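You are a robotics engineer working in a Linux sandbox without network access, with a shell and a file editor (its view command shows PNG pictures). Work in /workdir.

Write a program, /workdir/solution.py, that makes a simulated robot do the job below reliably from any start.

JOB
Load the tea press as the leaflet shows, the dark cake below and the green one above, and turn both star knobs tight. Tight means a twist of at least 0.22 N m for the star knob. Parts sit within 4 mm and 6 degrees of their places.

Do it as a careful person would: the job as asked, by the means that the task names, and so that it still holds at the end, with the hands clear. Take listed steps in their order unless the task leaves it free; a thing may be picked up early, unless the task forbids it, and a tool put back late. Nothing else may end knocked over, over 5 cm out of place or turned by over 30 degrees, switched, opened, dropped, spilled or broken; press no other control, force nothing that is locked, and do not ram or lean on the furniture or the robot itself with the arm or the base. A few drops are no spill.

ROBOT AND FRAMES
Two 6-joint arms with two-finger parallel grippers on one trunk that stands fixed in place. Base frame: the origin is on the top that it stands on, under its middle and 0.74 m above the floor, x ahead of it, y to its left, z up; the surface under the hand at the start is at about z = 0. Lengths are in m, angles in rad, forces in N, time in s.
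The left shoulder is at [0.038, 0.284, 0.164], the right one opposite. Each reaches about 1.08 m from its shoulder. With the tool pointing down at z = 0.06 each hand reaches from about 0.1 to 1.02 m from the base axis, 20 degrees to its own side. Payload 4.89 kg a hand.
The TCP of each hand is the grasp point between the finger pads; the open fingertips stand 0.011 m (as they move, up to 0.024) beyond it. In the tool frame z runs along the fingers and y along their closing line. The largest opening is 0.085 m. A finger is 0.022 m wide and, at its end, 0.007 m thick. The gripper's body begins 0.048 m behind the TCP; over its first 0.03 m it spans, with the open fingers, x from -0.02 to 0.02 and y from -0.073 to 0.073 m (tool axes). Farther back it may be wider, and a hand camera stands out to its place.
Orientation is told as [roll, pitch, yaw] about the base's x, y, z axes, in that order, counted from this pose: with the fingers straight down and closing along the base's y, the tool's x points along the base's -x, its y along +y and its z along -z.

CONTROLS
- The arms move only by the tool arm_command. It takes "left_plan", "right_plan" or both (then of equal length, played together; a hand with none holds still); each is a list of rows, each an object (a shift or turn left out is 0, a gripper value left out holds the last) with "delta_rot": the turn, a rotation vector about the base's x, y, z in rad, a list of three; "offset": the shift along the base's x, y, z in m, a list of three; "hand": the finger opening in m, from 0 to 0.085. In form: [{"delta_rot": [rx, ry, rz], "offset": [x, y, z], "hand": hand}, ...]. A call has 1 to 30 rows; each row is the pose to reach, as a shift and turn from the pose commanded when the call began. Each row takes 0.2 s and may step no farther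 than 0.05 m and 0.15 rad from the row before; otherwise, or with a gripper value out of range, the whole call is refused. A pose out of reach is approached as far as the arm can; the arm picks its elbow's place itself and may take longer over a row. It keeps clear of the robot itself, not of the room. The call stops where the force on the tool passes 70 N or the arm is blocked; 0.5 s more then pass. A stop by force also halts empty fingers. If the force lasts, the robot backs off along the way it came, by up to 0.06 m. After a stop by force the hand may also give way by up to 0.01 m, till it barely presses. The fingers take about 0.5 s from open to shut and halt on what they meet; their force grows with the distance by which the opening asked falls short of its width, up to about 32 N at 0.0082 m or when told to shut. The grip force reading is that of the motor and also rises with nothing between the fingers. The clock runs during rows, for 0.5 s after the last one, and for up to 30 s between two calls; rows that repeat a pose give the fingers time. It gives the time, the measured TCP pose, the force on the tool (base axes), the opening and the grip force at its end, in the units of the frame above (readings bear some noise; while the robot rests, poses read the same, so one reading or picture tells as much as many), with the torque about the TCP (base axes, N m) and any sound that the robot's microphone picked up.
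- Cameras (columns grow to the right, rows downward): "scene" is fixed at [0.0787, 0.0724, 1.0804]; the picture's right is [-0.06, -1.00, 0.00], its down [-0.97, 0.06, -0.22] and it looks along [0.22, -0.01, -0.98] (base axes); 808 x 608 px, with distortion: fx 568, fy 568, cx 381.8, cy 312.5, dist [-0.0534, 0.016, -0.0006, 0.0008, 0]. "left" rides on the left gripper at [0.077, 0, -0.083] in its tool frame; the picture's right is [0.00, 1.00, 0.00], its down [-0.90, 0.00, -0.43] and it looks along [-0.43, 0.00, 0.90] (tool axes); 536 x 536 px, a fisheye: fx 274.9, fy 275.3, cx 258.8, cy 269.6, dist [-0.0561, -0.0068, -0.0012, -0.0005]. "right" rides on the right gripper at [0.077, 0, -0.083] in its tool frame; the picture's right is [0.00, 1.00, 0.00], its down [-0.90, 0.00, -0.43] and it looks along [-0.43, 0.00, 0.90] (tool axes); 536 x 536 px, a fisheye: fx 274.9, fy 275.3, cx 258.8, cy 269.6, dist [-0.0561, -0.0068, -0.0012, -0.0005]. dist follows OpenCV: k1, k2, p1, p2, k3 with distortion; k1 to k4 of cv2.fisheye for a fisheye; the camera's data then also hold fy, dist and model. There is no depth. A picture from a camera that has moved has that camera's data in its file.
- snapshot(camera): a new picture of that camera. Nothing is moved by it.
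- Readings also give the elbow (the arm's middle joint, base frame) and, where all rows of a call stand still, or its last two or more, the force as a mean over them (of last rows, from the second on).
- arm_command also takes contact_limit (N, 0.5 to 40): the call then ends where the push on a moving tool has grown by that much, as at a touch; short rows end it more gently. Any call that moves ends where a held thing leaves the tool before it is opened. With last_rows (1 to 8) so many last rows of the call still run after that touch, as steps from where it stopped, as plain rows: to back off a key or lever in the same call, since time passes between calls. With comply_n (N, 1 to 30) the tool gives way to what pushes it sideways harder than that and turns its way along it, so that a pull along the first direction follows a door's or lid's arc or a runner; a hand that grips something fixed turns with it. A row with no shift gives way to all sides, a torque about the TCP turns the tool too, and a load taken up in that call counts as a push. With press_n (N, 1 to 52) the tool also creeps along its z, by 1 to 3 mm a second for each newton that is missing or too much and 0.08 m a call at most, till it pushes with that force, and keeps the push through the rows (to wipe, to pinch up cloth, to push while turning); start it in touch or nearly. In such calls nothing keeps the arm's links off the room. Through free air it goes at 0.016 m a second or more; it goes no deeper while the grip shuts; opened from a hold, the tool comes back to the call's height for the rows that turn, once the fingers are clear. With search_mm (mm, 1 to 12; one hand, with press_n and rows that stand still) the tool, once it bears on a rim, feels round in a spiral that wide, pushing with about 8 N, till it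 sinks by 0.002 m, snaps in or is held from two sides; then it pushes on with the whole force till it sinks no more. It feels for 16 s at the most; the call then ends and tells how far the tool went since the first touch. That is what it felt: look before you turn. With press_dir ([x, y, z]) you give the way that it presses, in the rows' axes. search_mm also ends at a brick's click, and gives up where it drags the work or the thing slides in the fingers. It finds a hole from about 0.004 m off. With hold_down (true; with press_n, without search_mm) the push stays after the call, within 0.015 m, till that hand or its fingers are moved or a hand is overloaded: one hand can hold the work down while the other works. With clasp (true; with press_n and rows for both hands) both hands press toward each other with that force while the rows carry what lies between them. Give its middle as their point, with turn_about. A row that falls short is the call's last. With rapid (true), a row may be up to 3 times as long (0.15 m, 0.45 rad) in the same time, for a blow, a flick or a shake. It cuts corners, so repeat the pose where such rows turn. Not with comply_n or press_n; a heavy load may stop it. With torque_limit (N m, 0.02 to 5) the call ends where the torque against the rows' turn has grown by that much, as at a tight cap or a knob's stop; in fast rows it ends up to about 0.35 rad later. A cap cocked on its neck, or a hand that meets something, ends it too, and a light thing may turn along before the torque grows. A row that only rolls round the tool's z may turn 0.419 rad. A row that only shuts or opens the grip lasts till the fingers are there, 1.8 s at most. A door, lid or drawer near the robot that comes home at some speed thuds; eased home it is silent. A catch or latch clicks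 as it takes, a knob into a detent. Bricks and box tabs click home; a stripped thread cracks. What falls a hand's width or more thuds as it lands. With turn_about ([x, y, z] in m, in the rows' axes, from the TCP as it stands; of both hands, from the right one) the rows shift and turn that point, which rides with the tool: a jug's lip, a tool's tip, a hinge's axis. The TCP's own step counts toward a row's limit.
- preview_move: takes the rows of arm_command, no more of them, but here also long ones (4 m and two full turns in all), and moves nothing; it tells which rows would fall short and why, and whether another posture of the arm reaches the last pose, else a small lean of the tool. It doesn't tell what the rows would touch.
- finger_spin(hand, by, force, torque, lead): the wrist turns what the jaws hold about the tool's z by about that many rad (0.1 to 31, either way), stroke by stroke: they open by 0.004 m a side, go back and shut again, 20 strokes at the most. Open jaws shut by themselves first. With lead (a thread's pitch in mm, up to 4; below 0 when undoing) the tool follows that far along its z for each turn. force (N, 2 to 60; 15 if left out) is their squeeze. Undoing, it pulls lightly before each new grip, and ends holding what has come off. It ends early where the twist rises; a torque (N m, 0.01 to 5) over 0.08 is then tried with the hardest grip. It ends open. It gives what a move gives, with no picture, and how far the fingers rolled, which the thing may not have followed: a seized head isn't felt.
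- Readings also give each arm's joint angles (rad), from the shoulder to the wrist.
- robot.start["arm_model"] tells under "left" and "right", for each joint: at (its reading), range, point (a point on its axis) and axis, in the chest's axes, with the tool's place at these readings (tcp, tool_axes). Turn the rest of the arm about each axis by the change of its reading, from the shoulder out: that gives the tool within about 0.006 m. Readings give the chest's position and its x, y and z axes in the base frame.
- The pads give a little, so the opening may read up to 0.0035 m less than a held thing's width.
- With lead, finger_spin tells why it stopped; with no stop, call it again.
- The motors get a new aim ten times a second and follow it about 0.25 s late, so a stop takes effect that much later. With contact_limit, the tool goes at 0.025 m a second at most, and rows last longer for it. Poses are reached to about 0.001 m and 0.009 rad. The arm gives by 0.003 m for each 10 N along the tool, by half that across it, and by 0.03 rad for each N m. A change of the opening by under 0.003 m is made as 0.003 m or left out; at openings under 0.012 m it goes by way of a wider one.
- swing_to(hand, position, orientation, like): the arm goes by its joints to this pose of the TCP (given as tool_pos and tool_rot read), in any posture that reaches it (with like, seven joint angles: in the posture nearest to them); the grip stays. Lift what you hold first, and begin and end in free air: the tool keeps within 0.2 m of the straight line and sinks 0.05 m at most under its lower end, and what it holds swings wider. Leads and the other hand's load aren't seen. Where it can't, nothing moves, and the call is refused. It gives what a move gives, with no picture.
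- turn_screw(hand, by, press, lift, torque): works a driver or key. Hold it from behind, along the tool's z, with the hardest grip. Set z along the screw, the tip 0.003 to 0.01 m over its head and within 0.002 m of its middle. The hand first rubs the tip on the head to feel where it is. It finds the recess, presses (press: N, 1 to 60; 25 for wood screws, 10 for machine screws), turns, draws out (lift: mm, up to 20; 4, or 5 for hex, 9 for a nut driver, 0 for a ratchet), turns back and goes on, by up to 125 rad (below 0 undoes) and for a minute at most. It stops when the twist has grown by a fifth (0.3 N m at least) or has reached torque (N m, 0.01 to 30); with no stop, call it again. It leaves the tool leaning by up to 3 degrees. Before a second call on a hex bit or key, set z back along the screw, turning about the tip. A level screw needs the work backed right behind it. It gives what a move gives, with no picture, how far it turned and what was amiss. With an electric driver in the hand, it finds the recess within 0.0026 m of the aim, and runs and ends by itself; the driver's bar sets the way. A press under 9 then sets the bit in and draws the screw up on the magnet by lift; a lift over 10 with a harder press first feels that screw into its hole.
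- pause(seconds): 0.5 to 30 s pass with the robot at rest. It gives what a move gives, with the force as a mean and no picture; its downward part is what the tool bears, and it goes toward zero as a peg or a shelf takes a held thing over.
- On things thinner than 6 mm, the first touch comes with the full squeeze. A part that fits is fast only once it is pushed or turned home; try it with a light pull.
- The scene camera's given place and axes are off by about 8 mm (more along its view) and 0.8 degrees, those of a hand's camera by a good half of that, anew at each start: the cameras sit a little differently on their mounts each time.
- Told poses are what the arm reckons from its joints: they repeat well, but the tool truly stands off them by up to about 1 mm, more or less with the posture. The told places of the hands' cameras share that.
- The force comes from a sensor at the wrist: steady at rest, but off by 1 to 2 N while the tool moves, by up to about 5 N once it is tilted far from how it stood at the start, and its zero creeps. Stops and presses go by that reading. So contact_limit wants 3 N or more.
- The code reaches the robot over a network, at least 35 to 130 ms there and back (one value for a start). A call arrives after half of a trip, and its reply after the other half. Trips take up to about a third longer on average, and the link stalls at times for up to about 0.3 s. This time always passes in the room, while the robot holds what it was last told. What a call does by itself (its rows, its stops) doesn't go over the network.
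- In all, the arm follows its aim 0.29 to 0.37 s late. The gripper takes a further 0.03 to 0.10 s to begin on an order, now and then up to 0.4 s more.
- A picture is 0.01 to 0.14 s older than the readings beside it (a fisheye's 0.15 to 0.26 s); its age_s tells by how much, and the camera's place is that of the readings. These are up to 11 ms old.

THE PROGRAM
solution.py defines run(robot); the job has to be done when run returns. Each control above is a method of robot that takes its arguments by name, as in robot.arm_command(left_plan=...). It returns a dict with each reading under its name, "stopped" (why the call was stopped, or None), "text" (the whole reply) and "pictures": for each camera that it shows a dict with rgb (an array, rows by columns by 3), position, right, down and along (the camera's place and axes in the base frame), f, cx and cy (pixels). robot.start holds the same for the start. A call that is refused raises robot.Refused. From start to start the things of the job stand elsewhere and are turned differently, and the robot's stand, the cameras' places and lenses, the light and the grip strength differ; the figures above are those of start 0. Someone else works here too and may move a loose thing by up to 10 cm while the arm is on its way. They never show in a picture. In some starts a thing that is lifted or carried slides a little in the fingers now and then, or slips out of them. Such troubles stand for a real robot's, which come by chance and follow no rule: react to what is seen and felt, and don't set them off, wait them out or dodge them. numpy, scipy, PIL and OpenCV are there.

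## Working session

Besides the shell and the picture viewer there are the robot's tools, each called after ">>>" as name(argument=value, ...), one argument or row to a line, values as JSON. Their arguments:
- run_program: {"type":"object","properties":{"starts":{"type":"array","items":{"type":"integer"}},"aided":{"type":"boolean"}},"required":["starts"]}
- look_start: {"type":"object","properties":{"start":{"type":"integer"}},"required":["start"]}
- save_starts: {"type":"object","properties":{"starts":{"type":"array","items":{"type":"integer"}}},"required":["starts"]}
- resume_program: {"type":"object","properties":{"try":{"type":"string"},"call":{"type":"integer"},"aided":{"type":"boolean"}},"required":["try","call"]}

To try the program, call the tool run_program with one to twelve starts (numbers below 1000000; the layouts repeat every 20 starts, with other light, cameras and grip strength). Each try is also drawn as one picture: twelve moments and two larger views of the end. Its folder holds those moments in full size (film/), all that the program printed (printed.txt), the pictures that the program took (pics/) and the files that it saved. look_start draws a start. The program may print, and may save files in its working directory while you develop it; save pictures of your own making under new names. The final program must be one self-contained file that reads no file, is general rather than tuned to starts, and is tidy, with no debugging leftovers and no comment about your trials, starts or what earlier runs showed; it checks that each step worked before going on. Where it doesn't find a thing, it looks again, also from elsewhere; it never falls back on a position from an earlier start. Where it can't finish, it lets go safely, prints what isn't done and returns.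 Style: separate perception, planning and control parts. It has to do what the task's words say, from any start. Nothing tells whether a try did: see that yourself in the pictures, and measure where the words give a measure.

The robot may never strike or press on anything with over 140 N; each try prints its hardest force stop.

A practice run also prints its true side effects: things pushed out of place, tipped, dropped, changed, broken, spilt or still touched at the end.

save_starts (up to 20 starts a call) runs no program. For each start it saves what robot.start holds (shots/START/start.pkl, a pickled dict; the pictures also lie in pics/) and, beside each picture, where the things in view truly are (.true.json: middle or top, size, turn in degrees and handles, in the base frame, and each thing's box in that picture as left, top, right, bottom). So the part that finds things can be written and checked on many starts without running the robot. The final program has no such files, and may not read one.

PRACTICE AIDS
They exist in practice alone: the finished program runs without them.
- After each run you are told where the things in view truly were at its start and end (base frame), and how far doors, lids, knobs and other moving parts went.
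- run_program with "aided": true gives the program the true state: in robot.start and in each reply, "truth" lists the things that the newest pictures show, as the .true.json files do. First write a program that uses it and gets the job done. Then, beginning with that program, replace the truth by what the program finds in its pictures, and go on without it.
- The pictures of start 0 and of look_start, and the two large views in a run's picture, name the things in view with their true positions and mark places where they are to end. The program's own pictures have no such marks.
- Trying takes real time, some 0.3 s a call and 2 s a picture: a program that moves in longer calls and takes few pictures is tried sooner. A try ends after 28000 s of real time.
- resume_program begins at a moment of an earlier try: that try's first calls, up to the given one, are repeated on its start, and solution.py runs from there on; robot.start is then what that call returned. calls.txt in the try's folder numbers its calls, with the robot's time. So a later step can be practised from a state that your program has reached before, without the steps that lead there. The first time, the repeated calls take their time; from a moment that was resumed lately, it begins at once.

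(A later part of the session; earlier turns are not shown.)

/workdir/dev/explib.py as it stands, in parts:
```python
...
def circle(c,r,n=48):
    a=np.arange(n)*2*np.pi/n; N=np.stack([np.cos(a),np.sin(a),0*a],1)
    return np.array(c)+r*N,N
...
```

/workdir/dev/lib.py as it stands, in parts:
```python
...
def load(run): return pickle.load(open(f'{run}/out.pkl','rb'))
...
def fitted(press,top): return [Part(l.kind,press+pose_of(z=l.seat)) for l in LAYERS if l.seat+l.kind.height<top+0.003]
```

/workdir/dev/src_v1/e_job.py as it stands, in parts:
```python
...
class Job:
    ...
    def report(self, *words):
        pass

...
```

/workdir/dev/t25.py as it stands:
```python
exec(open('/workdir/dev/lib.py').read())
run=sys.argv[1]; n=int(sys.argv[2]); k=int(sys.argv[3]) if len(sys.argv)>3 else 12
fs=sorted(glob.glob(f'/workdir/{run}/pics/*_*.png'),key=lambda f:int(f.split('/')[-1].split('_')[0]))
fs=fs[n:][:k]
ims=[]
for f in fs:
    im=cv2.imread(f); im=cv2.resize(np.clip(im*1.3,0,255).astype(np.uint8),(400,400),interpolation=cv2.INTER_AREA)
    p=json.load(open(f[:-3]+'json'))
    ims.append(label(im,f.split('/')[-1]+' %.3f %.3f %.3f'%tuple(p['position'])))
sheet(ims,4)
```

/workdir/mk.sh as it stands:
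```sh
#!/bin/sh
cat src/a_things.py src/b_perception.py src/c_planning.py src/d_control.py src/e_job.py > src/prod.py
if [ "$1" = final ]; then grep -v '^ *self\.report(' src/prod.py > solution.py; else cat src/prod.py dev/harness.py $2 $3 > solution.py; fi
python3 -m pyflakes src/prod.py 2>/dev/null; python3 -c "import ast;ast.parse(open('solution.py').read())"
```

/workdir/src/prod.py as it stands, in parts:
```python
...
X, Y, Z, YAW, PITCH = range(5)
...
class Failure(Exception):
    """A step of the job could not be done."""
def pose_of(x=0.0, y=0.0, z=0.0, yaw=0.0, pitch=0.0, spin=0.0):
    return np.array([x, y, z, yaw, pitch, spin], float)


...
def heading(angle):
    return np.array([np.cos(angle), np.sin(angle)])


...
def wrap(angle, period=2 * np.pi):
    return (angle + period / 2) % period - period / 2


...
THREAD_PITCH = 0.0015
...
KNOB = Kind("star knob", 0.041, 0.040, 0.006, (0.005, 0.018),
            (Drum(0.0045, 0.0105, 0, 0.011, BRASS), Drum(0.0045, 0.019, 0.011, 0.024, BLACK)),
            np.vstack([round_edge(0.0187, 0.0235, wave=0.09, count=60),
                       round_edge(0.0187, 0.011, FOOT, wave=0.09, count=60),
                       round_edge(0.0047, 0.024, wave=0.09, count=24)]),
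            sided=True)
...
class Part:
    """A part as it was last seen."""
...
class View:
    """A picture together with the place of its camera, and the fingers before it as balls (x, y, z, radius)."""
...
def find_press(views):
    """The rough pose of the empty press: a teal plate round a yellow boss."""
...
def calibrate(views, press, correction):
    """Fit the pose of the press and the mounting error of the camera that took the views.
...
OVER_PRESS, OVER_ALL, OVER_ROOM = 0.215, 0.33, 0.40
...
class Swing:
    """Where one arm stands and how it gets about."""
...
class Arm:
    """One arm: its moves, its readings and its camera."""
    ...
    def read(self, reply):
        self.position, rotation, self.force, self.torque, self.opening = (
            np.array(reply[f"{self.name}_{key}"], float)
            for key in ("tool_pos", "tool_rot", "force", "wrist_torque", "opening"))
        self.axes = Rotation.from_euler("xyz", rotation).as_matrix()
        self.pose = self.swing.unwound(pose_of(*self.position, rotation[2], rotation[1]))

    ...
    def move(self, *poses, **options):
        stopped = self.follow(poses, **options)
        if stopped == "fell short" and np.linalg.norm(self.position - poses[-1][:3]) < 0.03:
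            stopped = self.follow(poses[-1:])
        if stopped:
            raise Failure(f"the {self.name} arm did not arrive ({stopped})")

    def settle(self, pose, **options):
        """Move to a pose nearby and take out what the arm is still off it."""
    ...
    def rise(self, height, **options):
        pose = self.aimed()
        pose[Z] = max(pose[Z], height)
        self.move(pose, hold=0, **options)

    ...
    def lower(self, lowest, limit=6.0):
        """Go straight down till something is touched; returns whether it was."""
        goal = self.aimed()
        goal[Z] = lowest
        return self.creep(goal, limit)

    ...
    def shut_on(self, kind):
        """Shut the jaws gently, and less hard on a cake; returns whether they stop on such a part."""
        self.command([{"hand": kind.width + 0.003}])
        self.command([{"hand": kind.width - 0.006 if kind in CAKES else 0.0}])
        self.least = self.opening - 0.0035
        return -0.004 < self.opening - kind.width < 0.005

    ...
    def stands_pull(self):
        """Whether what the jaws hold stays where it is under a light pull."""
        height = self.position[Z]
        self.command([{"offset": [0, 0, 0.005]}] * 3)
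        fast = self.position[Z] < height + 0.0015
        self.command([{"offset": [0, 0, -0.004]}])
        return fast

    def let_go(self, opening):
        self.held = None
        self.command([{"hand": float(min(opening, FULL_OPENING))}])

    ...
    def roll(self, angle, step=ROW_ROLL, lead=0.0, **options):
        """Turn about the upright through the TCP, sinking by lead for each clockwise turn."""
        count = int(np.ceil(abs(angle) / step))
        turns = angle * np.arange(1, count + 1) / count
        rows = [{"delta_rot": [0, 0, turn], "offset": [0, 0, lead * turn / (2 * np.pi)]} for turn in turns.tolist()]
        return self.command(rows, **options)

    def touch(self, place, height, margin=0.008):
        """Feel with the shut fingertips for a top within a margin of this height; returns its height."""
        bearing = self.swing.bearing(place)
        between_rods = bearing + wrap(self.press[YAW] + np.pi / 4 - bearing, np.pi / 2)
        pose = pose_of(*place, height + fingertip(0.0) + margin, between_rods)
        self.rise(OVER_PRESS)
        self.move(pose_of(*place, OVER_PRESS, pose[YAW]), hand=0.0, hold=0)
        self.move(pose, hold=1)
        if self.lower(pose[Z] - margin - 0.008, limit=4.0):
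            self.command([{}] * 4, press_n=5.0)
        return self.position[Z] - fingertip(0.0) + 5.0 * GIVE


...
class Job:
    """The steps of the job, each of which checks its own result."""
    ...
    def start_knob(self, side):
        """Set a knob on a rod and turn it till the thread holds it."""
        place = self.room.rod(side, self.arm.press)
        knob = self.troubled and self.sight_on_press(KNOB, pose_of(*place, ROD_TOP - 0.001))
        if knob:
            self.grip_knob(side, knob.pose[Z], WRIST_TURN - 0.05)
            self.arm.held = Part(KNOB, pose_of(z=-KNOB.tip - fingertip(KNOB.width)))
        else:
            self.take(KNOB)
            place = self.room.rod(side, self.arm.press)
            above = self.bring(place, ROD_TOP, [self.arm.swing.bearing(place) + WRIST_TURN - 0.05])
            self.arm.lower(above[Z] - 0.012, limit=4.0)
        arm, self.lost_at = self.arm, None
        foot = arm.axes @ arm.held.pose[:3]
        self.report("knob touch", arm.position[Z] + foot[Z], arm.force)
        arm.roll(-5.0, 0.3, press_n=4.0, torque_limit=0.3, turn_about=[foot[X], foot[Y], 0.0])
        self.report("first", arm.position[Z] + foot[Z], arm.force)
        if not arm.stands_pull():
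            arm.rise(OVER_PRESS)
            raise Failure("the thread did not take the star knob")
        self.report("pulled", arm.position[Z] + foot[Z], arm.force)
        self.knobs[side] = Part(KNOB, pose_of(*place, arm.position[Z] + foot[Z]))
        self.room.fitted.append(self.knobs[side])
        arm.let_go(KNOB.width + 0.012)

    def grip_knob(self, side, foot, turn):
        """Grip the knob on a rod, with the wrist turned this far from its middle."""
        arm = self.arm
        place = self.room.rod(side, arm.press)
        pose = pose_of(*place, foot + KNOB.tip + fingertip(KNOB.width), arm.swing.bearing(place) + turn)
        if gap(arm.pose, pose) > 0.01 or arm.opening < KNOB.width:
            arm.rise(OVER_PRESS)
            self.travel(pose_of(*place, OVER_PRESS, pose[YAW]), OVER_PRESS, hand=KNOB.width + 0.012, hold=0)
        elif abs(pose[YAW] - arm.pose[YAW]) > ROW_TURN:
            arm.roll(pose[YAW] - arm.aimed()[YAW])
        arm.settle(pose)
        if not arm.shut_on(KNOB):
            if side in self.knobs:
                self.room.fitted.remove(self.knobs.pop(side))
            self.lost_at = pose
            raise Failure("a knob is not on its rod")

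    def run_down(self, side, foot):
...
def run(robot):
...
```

```bash
cd /workdir && cat > dev/t28.py <<'EOF'
exec(open('/workdir/dev/lib.py').read())
np.set_printoptions(precision=2)
from multiprocessing import Pool
def one(run):
    def V(name,corr=np.zeros(6),table=None):
        p=json.load(open(f'{run}/pics/{name}.json')); p['rgb']=cv2.imread(f'{run}/pics/{name}.png')[...,::-1]
        return View(p,corr,table)
    out=run[-12:]
    for side in ('left','right'):
        fs=sorted(glob.glob(f'{run}/pics/*_{side}.png'),key=lambda f:int(f.split('/')[-1].split('_')[0]))
        names=[f.split('/')[-1][:-4] for f in fs]
        S=[V(n) for n in names[1:4]]
        if side=='left': press=find_press(S)
        vs=[V(n) for n in names[4:12]]
        press,corr,err=calibrate(vs[:5],press,np.zeros(6)); press,corr,err=calibrate(vs,press,corr)
        off=(press[:2]-np.array([0.015,0])+0.025)%0.05-0.025
        out+=f" | {side} off {off*1e3} yaw {np.degrees(wrap(press[YAW],np.pi/2)):.2f} corr {corr*1e3} err {err:.2f}"
    return out
with Pool(4) as p:
    for l in p.imap(one,sorted(glob.glob(sys.argv[1]))): print(l,flush=True)
EOF
nproc; time python3 dev/t28.py 'runs/048_*'
```

```text
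2
8_start25484 | left off [ 1.49 -1.59] yaw -0.18 corr [-1.91  3.62 -0.47  1.18  0.21 -3.02] err 0.21 | right off [-0.4  -0.53] yaw -0.19 corr [-0.59 -0.02 -3.15 -4.91  4.36  1.21] err 0.20
8_start26505 | left off [ 1.25 -0.23] yaw -0.03 corr [ 2.84  0.63  9.27  1.68 -1.87 -5.64] err 0.29 | right off [ 0.12 -0.74] yaw -0.07 corr [-2.47  2.44 -5.94 -1.64  2.05  0.62] err 0.20
8_start27526 | left off [-0.68  0.77] yaw 0.08 corr [ -0.1    1.05 -12.49  -8.79   1.26   3.87] err 0.20 | right off [-0.07  0.85] yaw 0.02 corr [ 0.9  -1.26  2.8  -3.9  -2.58 -7.  ] err 0.20
8_start28547 | left off [-0.02  0.94] yaw -0.02 corr [ 2.45  0.26  7.67 -1.49 -6.02  4.01] err 0.30 | right off [ 1.25 -0.1 ] yaw -0.00 corr [-2.74  3.57 -3.6   4.88 -0.01  7.11] err 0.20
8_start29568 | left off [ 0.51 -0.64] yaw 0.10 corr [ -3.27  -0.05  15.78 -14.18   0.13  -1.39] err 0.20 | right off [-1.16 -0.12] yaw 0.05 corr [-1.37  0.86  1.   -2.15 -3.25 -3.55] err 0.20
8_start30589 | left off [ 1.42 -0.83] yaw 0.09 corr [ 0.45 -0.23 -2.02 -2.71  1.88 -4.38] err 0.20 | right off [-0.73 -0.4 ] yaw -0.07 corr [-2.18  0.19 -1.79 -5.73  1.42  1.83] err 0.20
8_start31610 | left off [-1.39  0.82] yaw 0.09 corr [-5.45  1.42 -2.14 -9.64  8.58  7.02] err 0.20 | right off [0.13 0.29] yaw 0.03 corr [-6.77  0.16  0.55  0.75  4.53  5.3 ] err 0.20
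8_start32631 | left off [-1.14 -0.69] yaw -0.02 corr [  1.31   0.62   4.89 -11.95   1.3   -1.03] err 0.20 | right off [-0.38  0.6 ] yaw 0.05 corr [  0.29   0.66  -5.08 -13.48  -1.09  -7.05] err 0.20
8_start33652 | left off [-0.22 -0.16] yaw 0.01 corr [ 1.54 -2.42 -0.15 -6.02  3.71  6.81] err 0.20 | right off [0.27 1.57] yaw -0.00 corr [-6.05 -0.64 -6.16 -3.06  2.6  -4.87] err 0.20
8_start34673 | left off [-0.69  0.29] yaw -0.01 corr [-8.58  2.33  0.01  0.9   6.56  6.62] err 0.29 | right off [-0.03  0.49] yaw -0.04 corr [ 1.15  7.82  2.88  8.81 -8.98 -4.84] err 0.20
8_start35694 | left off [-0.34  0.22] yaw 0.13 corr [ 2.03  3.13 -6.07 -4.77  4.72 -0.16] err 0.20 | right off [0.59 0.26] yaw -0.10 corr [  2.3   -3.44  -7.02 -15.03   3.3    4.26] err 0.20
8_start36715 | left off [-0.97  1.74] yaw -0.13 corr [  2.86   2.33 -12.52  -0.46  -0.2    0.83] err 0.20 | right off [0.82 0.75] yaw 0.07 corr [ 0.41 -0.12  4.03 -3.26  6.01  2.82] err 0.29
real	0m22.417s
user	0m43.149s
sys	0m0.496s
```

```bash
cd /workdir && python3 - <<'EOF'
p='src/e_job.py'; s=open(p).read()
a=s.index('        arm, self.lost_at = self.arm, None\n        foot = arm.axes')
b=s.index('    def grip_knob(self')
new='''        arm, self.lost_at = self.arm, None
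        self.catch_thread()
        self.knobs[side] = Part(KNOB, pose_of(*place, arm.position[Z] + arm.held.pose[Z]))
        self.room.fitted.append(self.knobs[side])
        arm.let_go(KNOB.width + 0.012)

    def catch_thread(self):
        """Turn the knob that bears on a rod till it stands a pull.

        One that sits cocked leads the hand round the rod, and is set on anew in the middle of that circle.
        """
        arm, middle = self.arm, None
        for _ in range(3):
            if middle is not None:
                arm.rise(middle[Z])
                arm.settle(middle)
                arm.held.pose[X] = 0.0
                arm.lower(middle[Z] - 0.012, limit=4.0)
            start = arm.pose
            arm.screw_on(np.pi)
            middle = pose_of(*(start + arm.pose)[:2] / 2, start[Z] + 0.006, start[YAW])
            arm.screw_on(1.9)
            self.report("first", start[:3], middle[:2] - start[:2], arm.position[Z] - start[Z], arm.force)
            if arm.stands_pull():
                return
            self.report("NOTE cocked")
        arm.rise(OVER_PRESS)
        raise Failure("the thread did not take the star knob")

'''
open(p,'w').write(s[:a]+new+s[b:])
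p='src/d_control.py'; s=open(p).read()
old='    def touch(self, place, height, margin=0.008):'
new='''    def screw_on(self, angle):
        """Turn the held part clockwise about its own axis, pressing it down lightly."""
        foot = self.axes @ self.held.pose[:3]
        self.roll(-angle, 0.3, press_n=4.0, torque_limit=0.3, turn_about=[foot[X], foot[Y], 0.0])

'''
open(p,'w').write(s.replace(old,new+old))
EOF
./mk.sh final; cat > dev/seat.py <<'EOF'

np.set_printoptions(precision=4, suppress=True, linewidth=200)
def run(robot):
    T = {}
    class Spy:
        Refused = robot.Refused
        def arm_command(s, **k):
            r = robot.arm_command(**k); T["t"] = r.get("truth"); return r
    kn = lambda: [(t["centre"], t["tilt"]) for t in T.get("t") or [] if t["name"] == "star knob" and t["centre"][0] < 0.45]
    arm = Arm.__new__(Arm); arm.robot, arm.name, arm.swing = Spy(), "left", Swing([0.038, 0.284])
    arm.read(robot.start); arm.aim = arm.position, arm.axes; arm.asked, arm.least = 0.0, 0.036
    job = Job.__new__(Job); job.arm = arm
    Job.report = lambda s, *a: print("   ", *a, kn())
    axis, yaw = np.array([0.3651, -0.1150]), 1.969
    ex, ey = heading(yaw), heading(yaw + np.pi / 2)
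    for a, b in OFFSETS:
        arm.held = Part(KNOB, pose_of(z=-0.0295))
        if a is not None: arm.settle(pose_of(*axis + (a * ex + b * ey) / 1e3, 0.1855, yaw))
        arm.lower(0.1735, limit=4.0)
        print((a, b), "on", arm.position, kn())
        try: job.catch_thread()
        except Failure as e: print("FAILED", e); arm.move(pose_of(*axis, 0.19, yaw)); continue
        z, y = arm.position[Z], arm.pose[YAW]
        arm.let_go(0.052); arm.settle(pose_of(*axis, 0.1475 + 0.0295, y)); arm.shut_on(KNOB)
        arm.roll(yaw - y, lead=THREAD_PITCH)
        for _ in range(3):
            if not arm.stands_pull(): break
            arm.let_go(0.052); arm.roll(-np.pi / 3); arm.shut_on(KNOB); arm.roll(np.pi / 3, lead=THREAD_PITCH)
        arm.rise(0.19)
OFFSETS = [(None, None), (-1.5, 0), (1.5, 0), (-2, 0.5), (2, -0.5), (-1.3, 1.3), (1.5, 1.5), (-1.4, 0), (1.4, 0), (-2.5, 0), (2.5, 0), (0, 2.5), (-1.7, -1), (1.7, 0.5)]
EOF
cat src/prod.py dev/seat.py > solution.py
```

```text
(no output)
```

>>> resume_program(
  try="048_start29568",
  call=291,
  aided=true,
)

```text
start 29568: the program ran to its end; ended at 870 s after 288 calls; force stops 0; side effects: press knob is still touched; picture: runs/055_start29568/film.png
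truly, at the start (base frame, m): mould ring middle [0.162, 0.136, 0.015], turned 116.0 degrees; dark tea cake middle [0.362, 0.118, 0.009], turned 68.0 degrees; plunger middle [0.47, -0.22, 0.012], turned 40.0 degrees; mould ring middle [0.22, -0.041, 0.015], turned 40.0 degrees; green tea cake middle [0.327, -0.299, 0.009], turned -24.0 degrees; plunger middle [0.187, -0.141, 0.012], turned 49.0 degrees; pressure cap middle [0.273, 0.243, 0.011], turned 151.0 degrees; yoke bar middle [0.475, 0.011, 0.009], turned 109.0 degrees; star knob middle [0.182, -0.275, 0.012], turned 42.0 degrees; star knob middle [0.486, -0.364, 0.012], turned 14.0 degrees; leaflet middle [0.658, -0.138, 0.133], turned -94.0 degrees
truly, at the end (base frame, m): mould ring middle [0.364, -0.049, 0.072], turned 102.0 degrees; plunger middle [0.363, -0.05, 0.094], turned 70.0 degrees; mould ring middle [0.365, -0.05, 0.031], turned 55.0 degrees; plunger middle [0.365, -0.049, 0.053], turned 49.0 degrees; yoke bar middle [0.364, -0.05, 0.131], turned 90.0 degrees; star knob middle [0.365, -0.115, 0.171], turned 129.0 degrees; star knob middle [0.486, -0.364, 0.012], turned 14.0 degrees; leaflet middle [0.658, -0.138, 0.133], turned -94.0 degrees
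3] -0.0012000000000000066 [ 2.8 -5.3  3.3] [([0.365, -0.115, 0.159], 0)]
(-2, 0.5) on [ 0.3653 -0.115   0.1792] [([0.365, -0.115, 0.161], 0)]
    first [ 0.3653 -0.115   0.1792] [0.     0.0001] -0.0013999999999999846 [-0.4  4.6  4.9] [([0.365, -0.115, 0.159], 0)]
(2, -0.5) on [ 0.365  -0.1142  0.1789] [([0.365, -0.115, 0.161], 0)]
    first [ 0.365  -0.1142  0.1789] [ 0.0003 -0.0006] -0.0012000000000000066 [ 2.2 -4.3  2.9] [([0.365, -0.115, 0.159], 0)]
(-1.3, 1.3) on [ 0.3632 -0.117   0.1794] [([0.363, -0.117, 0.162], 0)]
    first [ 0.3632 -0.117   0.1794] [0.0011 0.001 ] -0.001700000000000007 [3.5 8.4 4.4] [([0.365, -0.115, 0.16], 0)]
(1.5, 1.5) on [ 0.3623 -0.1136  0.1796] [([0.362, -0.113, 0.162], 0)]
    first [ 0.3623 -0.1136  0.1796] [ 0.0014 -0.0003] -0.0020000000000000018 [10.  -4.7  3.3] [([0.365, -0.115, 0.16], 0)]
(-1.4, 0) on [ 0.3657 -0.1149  0.1783] [([0.365, -0.115, 0.161], 0)]
    first [ 0.3657 -0.1149  0.1783] [-0.0002 -0.0001] -0.0010999999999999899 [1.4 3.8 3. ] [([0.365, -0.115, 0.159], 0)]
(1.4, 0) on [ 0.365  -0.1145  0.1785] [([0.365, -0.115, 0.161], 0)]
    first [ 0.365  -0.1145  0.1785] [ 0.0001 -0.0003] -0.0012999999999999956 [ 3.2 -0.2  3.2] [([0.365, -0.115, 0.159], 0)]
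(-2.5, 0) on [ 0.3656 -0.118   0.1796] [([0.365, -0.118, 0.162], 0)]
    first [ 0.3656 -0.118   0.1796] [ 0.0004 -0.0002] 0.0 [-0.2  0.2  3.7] [([0.366, -0.119, 0.162], 0)]
    NOTE cocked [([0.365, -0.118, 0.162], 0)]
    first [ 0.3666 -0.1176  0.1797] [-0.0001 -0.0004] 0.00020000000000000573 [-0.6  0.3  5.2] [([0.365, -0.118, 0.162], 0)]
    NOTE cocked [([0.365, -0.118, 0.162], 0)]
    first [ 0.3657 -0.1161  0.1777] [-0.0006  0.0011] -0.0010999999999999899 [-0.6 10.8  3.7] [([0.365, -0.115, 0.159], 0)]
(2.5, 0) on [ 0.3648 -0.1135  0.1792] [([0.365, -0.115, 0.161], 0)]
    first [ 0.3648 -0.1135  0.1792] [ 0.0004 -0.001 ] -0.001700000000000007 [ 2.  -7.6  3.5] [([0.365, -0.115, 0.159], 0)]
(0, 2.5) on [ 0.3653 -0.1149  0.1788] [([0.365, -0.115, 0.161], 0)]
    first [ 0.3653 -0.1149  0.1788] [0.     0.0001] -0.0013999999999999846 [7.9 3.  1.6] [([0.365, -0.115, 0.159], 0)]
(-1.7, -1) on [ 0.3655 -0.1149  0.1785] [([0.365, -0.115, 0.161], 0)]
    first [ 0.3655 -0.1149  0.1785] [-0.0001  0.    ] -0.0012999999999999956 [-0.9  4.8  3. ] [([0.365, -0.115, 0.159], 0)]
(1.7, 0.5) on [ 0.3652 -0.1143  0.1787] [([0.365, -0.115, 0.161], 0)]
    first [ 0.3652 -0.1143  0.1787] [ 0.     -0.0004] -0.0013999999999999846 [ 2.7 -3.6  3.6] [([0.365, -0.115, 0.159], 0)]
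```

```bash
cd /workdir && cut -c1-220 runs/055_start29568/printed.txt
```

```text
(None, None) on [ 0.3658 -0.1158  0.179 ] [([0.365, -0.115, 0.162], 4)]
    first [ 0.3658 -0.1158  0.179 ] [-0.0004  0.0008] 0.00010000000000001674 [3.7 2.1 2. ] [([0.365, -0.115, 0.162], 4)]
    NOTE cocked [([0.365, -0.115, 0.161], 0)]
    first [ 0.3652 -0.1149  0.1783] [0.     0.0001] -0.0012999999999999956 [1.5 0.5 2.2] [([0.365, -0.115, 0.159], 0)]
(-1.5, 0) on [ 0.3653 -0.1152  0.1788] [([0.365, -0.115, 0.161], 0)]
    first [ 0.3653 -0.1152  0.1788] [-0.      0.0003] -0.0012999999999999956 [-1.4  4.7  2.9] [([0.365, -0.115, 0.159], 0)]
(1.5, 0) on [ 0.3653 -0.1144  0.1787] [([0.365, -0.115, 0.161], 0)]
    first [ 0.3653 -0.1144  0.1787] [ 0.     -0.0003] -0.0012000000000000066 [ 2.8 -5.3  3.3] [([0.365, -0.115, 0.159], 0)]
(-2, 0.5) on [ 0.3653 -0.115   0.1792] [([0.365, -0.115, 0.161], 0)]
    first [ 0.3653 -0.115   0.1792] [0.     0.0001] -0.0013999999999999846 [-0.4  4.6  4.9] [([0.365, -0.115, 0.159], 0)]
(2, -0.5) on [ 0.365  -0.1142  0.1789] [([0.365, -0.115, 0.161], 0)]
    first [ 0.365  -0.1142  0.1789] [ 0.0003 -0.0006] -0.0012000000000000066 [ 2.2 -4.3  2.9] [([0.365, -0.115, 0.159], 0)]
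(-1.3, 1.3) on [ 0.3632 -0.117   0.1794] [([0.363, -0.117, 0.162], 0)]
    first [ 0.3632 -0.117   0.1794] [0.0011 0.001 ] -0.001700000000000007 [3.5 8.4 4.4] [([0.365, -0.115, 0.16], 0)]
(1.5, 1.5) on [ 0.3623 -0.1136  0.1796] [([0.362, -0.113, 0.162], 0)]
    first [ 0.3623 -0.1136  0.1796] [ 0.0014 -0.0003] -0.0020000000000000018 [10.  -4.7  3.3] [([0.365, -0.115, 0.16], 0)]
(-1.4, 0) on [ 0.3657 -0.1149  0.1783] [([0.365, -0.115, 0.161], 0)]
    first [ 0.3657 -0.1149  0.1783] [-0.0002 -0.0001] -0.0010999999999999899 [1.4 3.8 3. ] [([0.365, -0.115, 0.159], 0)]
(1.4, 0) on [ 0.365  -0.1145  0.1785] [([0.365, -0.115, 0.161], 0)]
    first [ 0.365  -0.1145  0.1785] [ 0.0001 -0.0003] -0.0012999999999999956 [ 3.2 -0.2  3.2] [([0.365, -0.115, 0.159], 0)]
(-2.5, 0) on [ 0.3656 -0.118   0.1796] [([0.365, -0.118, 0.162], 0)]
    first [ 0.3656 -0.118   0.1796] [ 0.0004 -0.0002] 0.0 [-0.2  0.2  3.7] [([0.366, -0.119, 0.162], 0)]
    NOTE cocked [([0.365, -0.118, 0.162], 0)]
    first [ 0.3666 -0.1176  0.1797] [-0.0001 -0.0004] 0.00020000000000000573 [-0.6  0.3  5.2] [([0.365, -0.118, 0.162], 0)]
    NOTE cocked [([0.365, -0.118, 0.162], 0)]
    first [ 0.3657 -0.1161  0.1777] [-0.0006  0.0011] -0.0010999999999999899 [-0.6 10.8  3.7] [([0.365, -0.115, 0.159], 0)]
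(2.5, 0) on [ 0.3648 -0.1135  0.1792] [([0.365, -0.115, 0.161], 0)]
    first [ 0.3648 -0.1135  0.1792] [ 0.0004 -0.001 ] -0.001700000000000007 [ 2.  -7.6  3.5] [([0.365, -0.115, 0.159], 0)]
(0, 2.5) on [ 0.3653 -0.1149  0.1788] [([0.365, -0.115, 0.161], 0)]
    first [ 0.3653 -0.1149  0.1788] [0.     0.0001] -0.0013999999999999846 [7.9 3.  1.6] [([0.365, -0.115, 0.159], 0)]
(-1.7, -1) on [ 0.3655 -0.1149  0.1785] [([0.365, -0.115, 0.161], 0)]
    first [ 0.3655 -0.1149  0.1785] [-0.0001  0.    ] -0.0012999999999999956 [-0.9  4.8  3. ] [([0.365, -0.115, 0.159], 0)]
(1.7, 0.5) on [ 0.3652 -0.1143  0.1787] [([0.365, -0.115, 0.161], 0)]
    first [ 0.3652 -0.1143  0.1787] [ 0.     -0.0004] -0.0013999999999999846 [ 2.7 -3.6  3.6] [([0.365, -0.115, 0.159], 0)]
```

```bash
cd /workdir && ./mk.sh final && ls runs/048_start25484/pics | grep png | sort -n | tail -45 | tr '\n' ' '; sed -i 's/(400,400)/(300,300)/; s/sheet(ims,4)/sheet(ims,6)/' dev/t25.py; python3 dev/t25.py runs/048_start25484 -42 42
```

```text
269_right.png 272_right.png 281_right.png 284_right.png 291_right.png 295_right.png 303_right.png 312_left.png 320_left.png 326_left.png 329_left.png 333_left.png 336_left.png 339_left.png 342_left.png 346_left.png 362_left.png 365_left.png 368_left.png 371_left.png 387_left.png 391_left.png 394_left.png 397_left.png 408_left.png 412_left.png 415_left.png 418_left.png 421_left.png 424_left.png 427_left.png 433_left.png 439_left.png 442_left.png 445_left.png 448_left.png 471_right.png 474_right.png 477_right.png 480_right.png 488_right.png 492_right.png 543_right.png 550_right.png 554_right.png 
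```

View /workdir/dev/a.png

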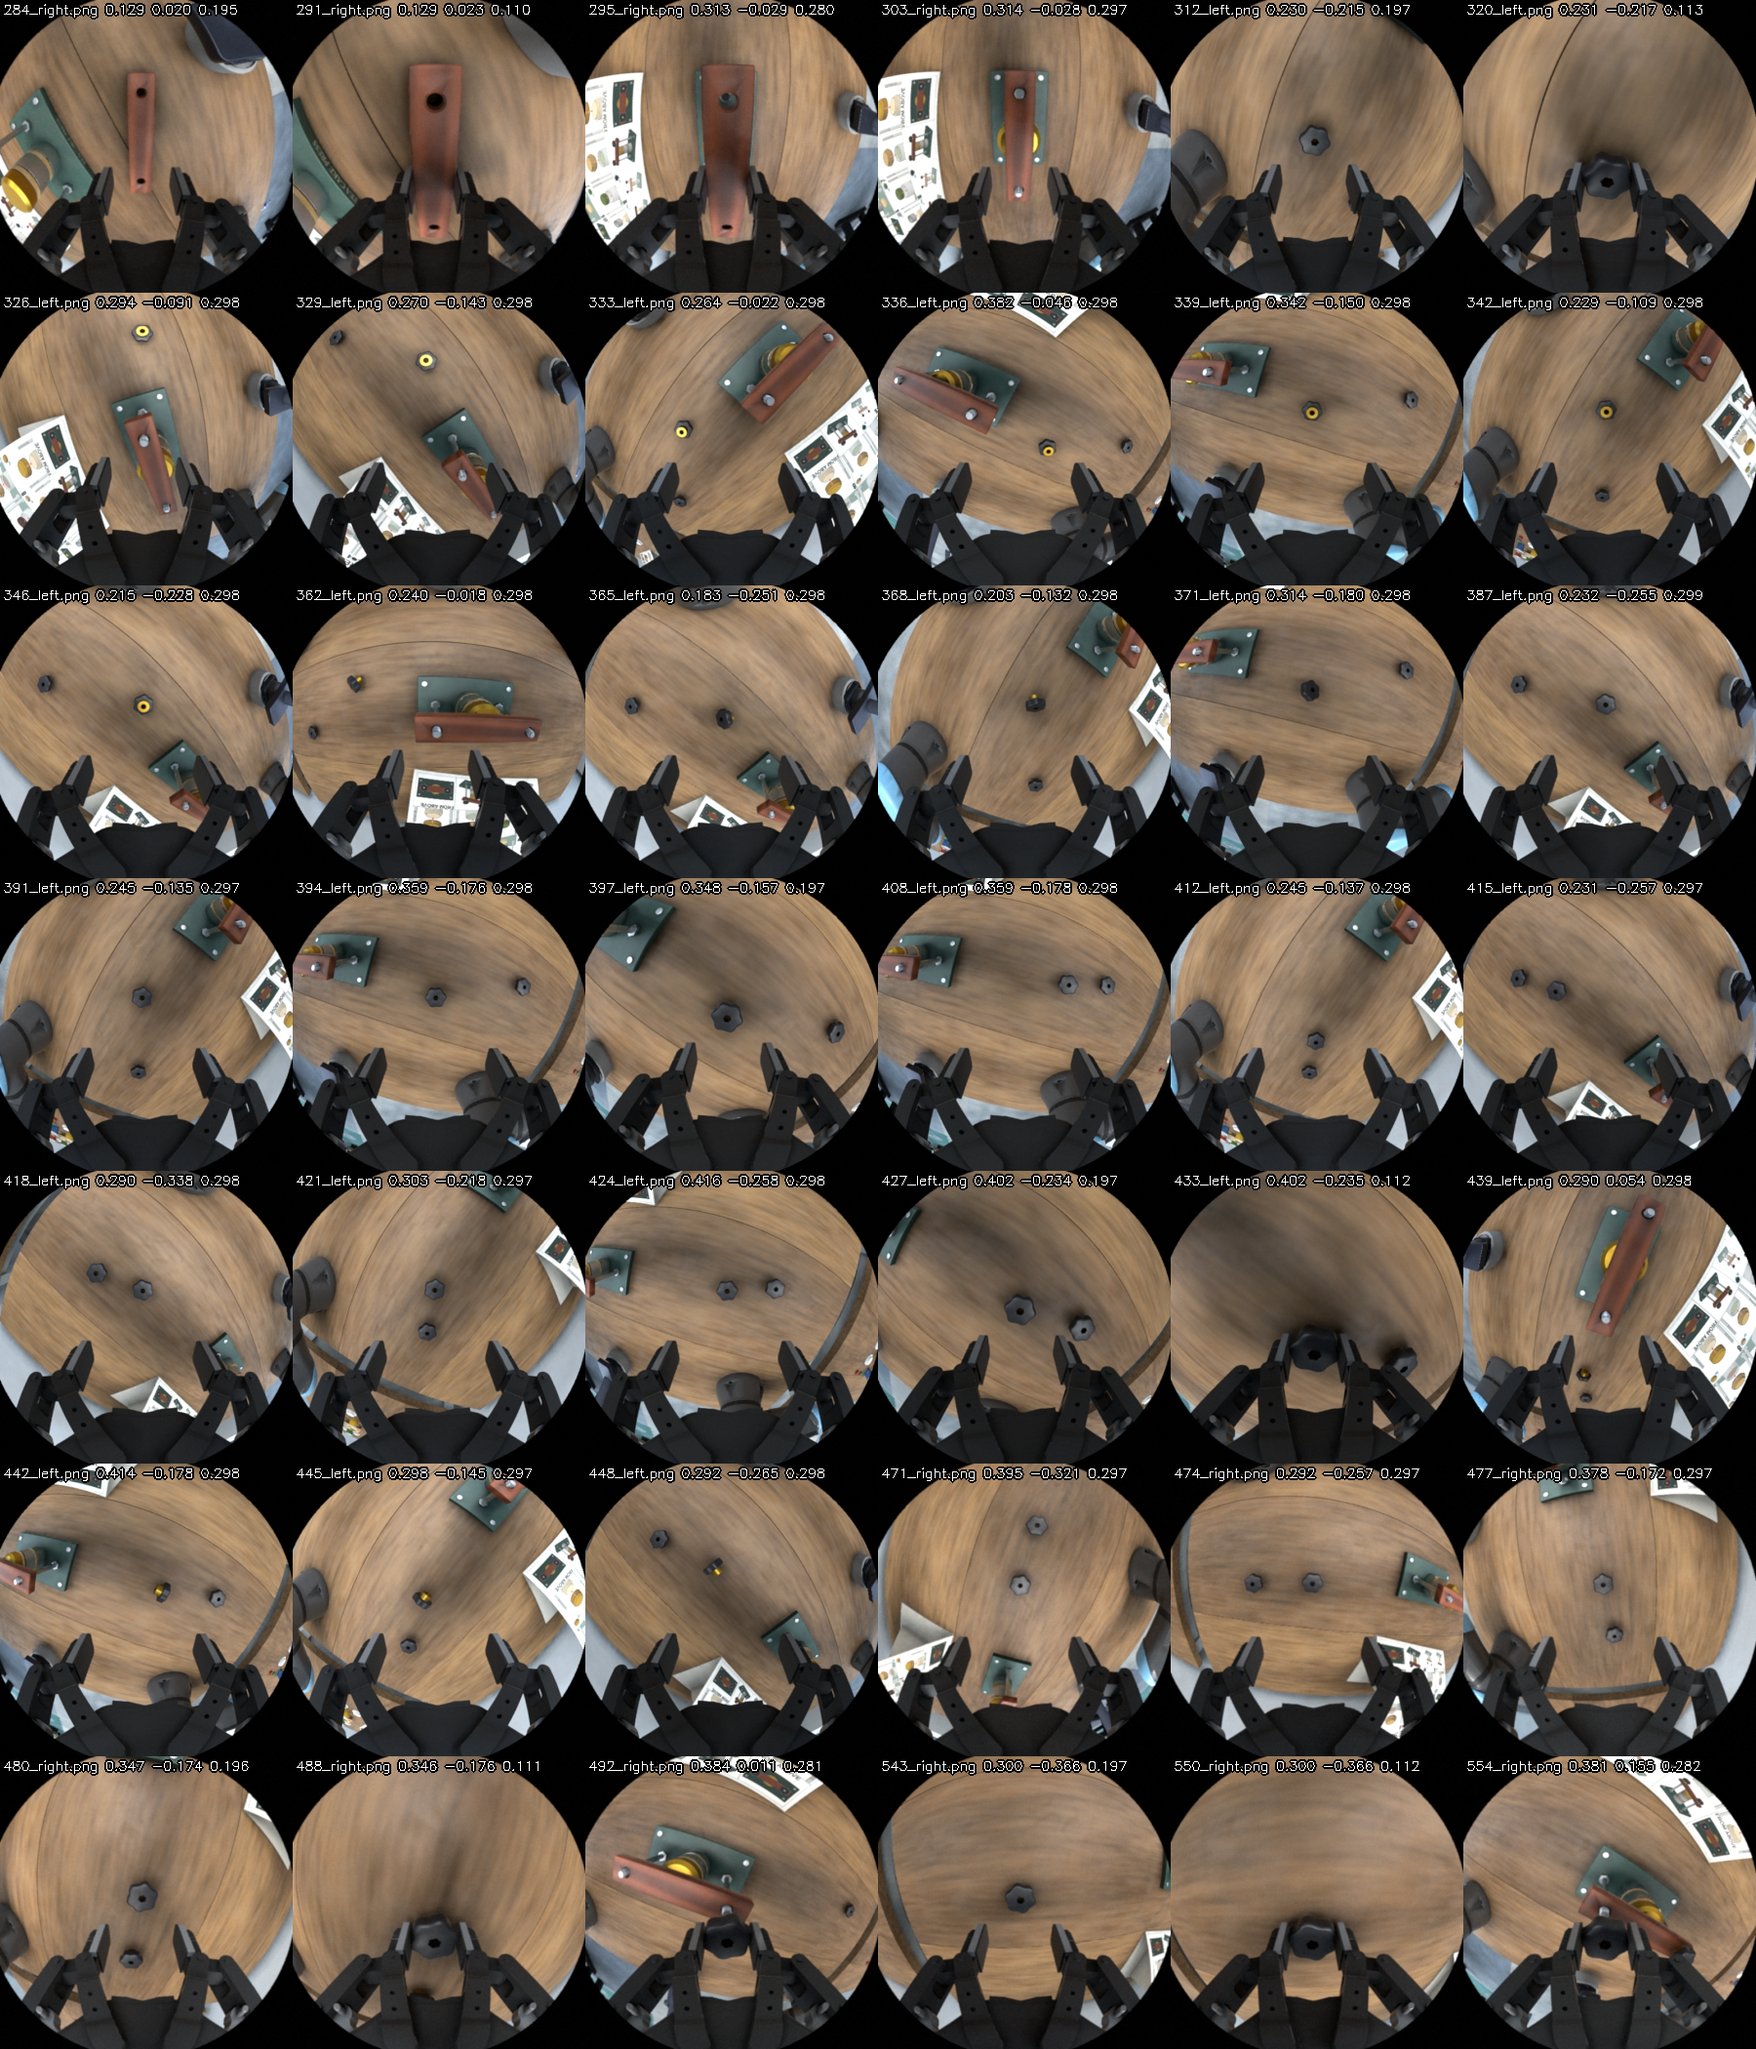

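```bash
cd /workdir && ./mk.sh final && cp solution.py dev/final_v4.py && awk 'length>120' solution.py; grep -c report solution.py
```

```text
0
```

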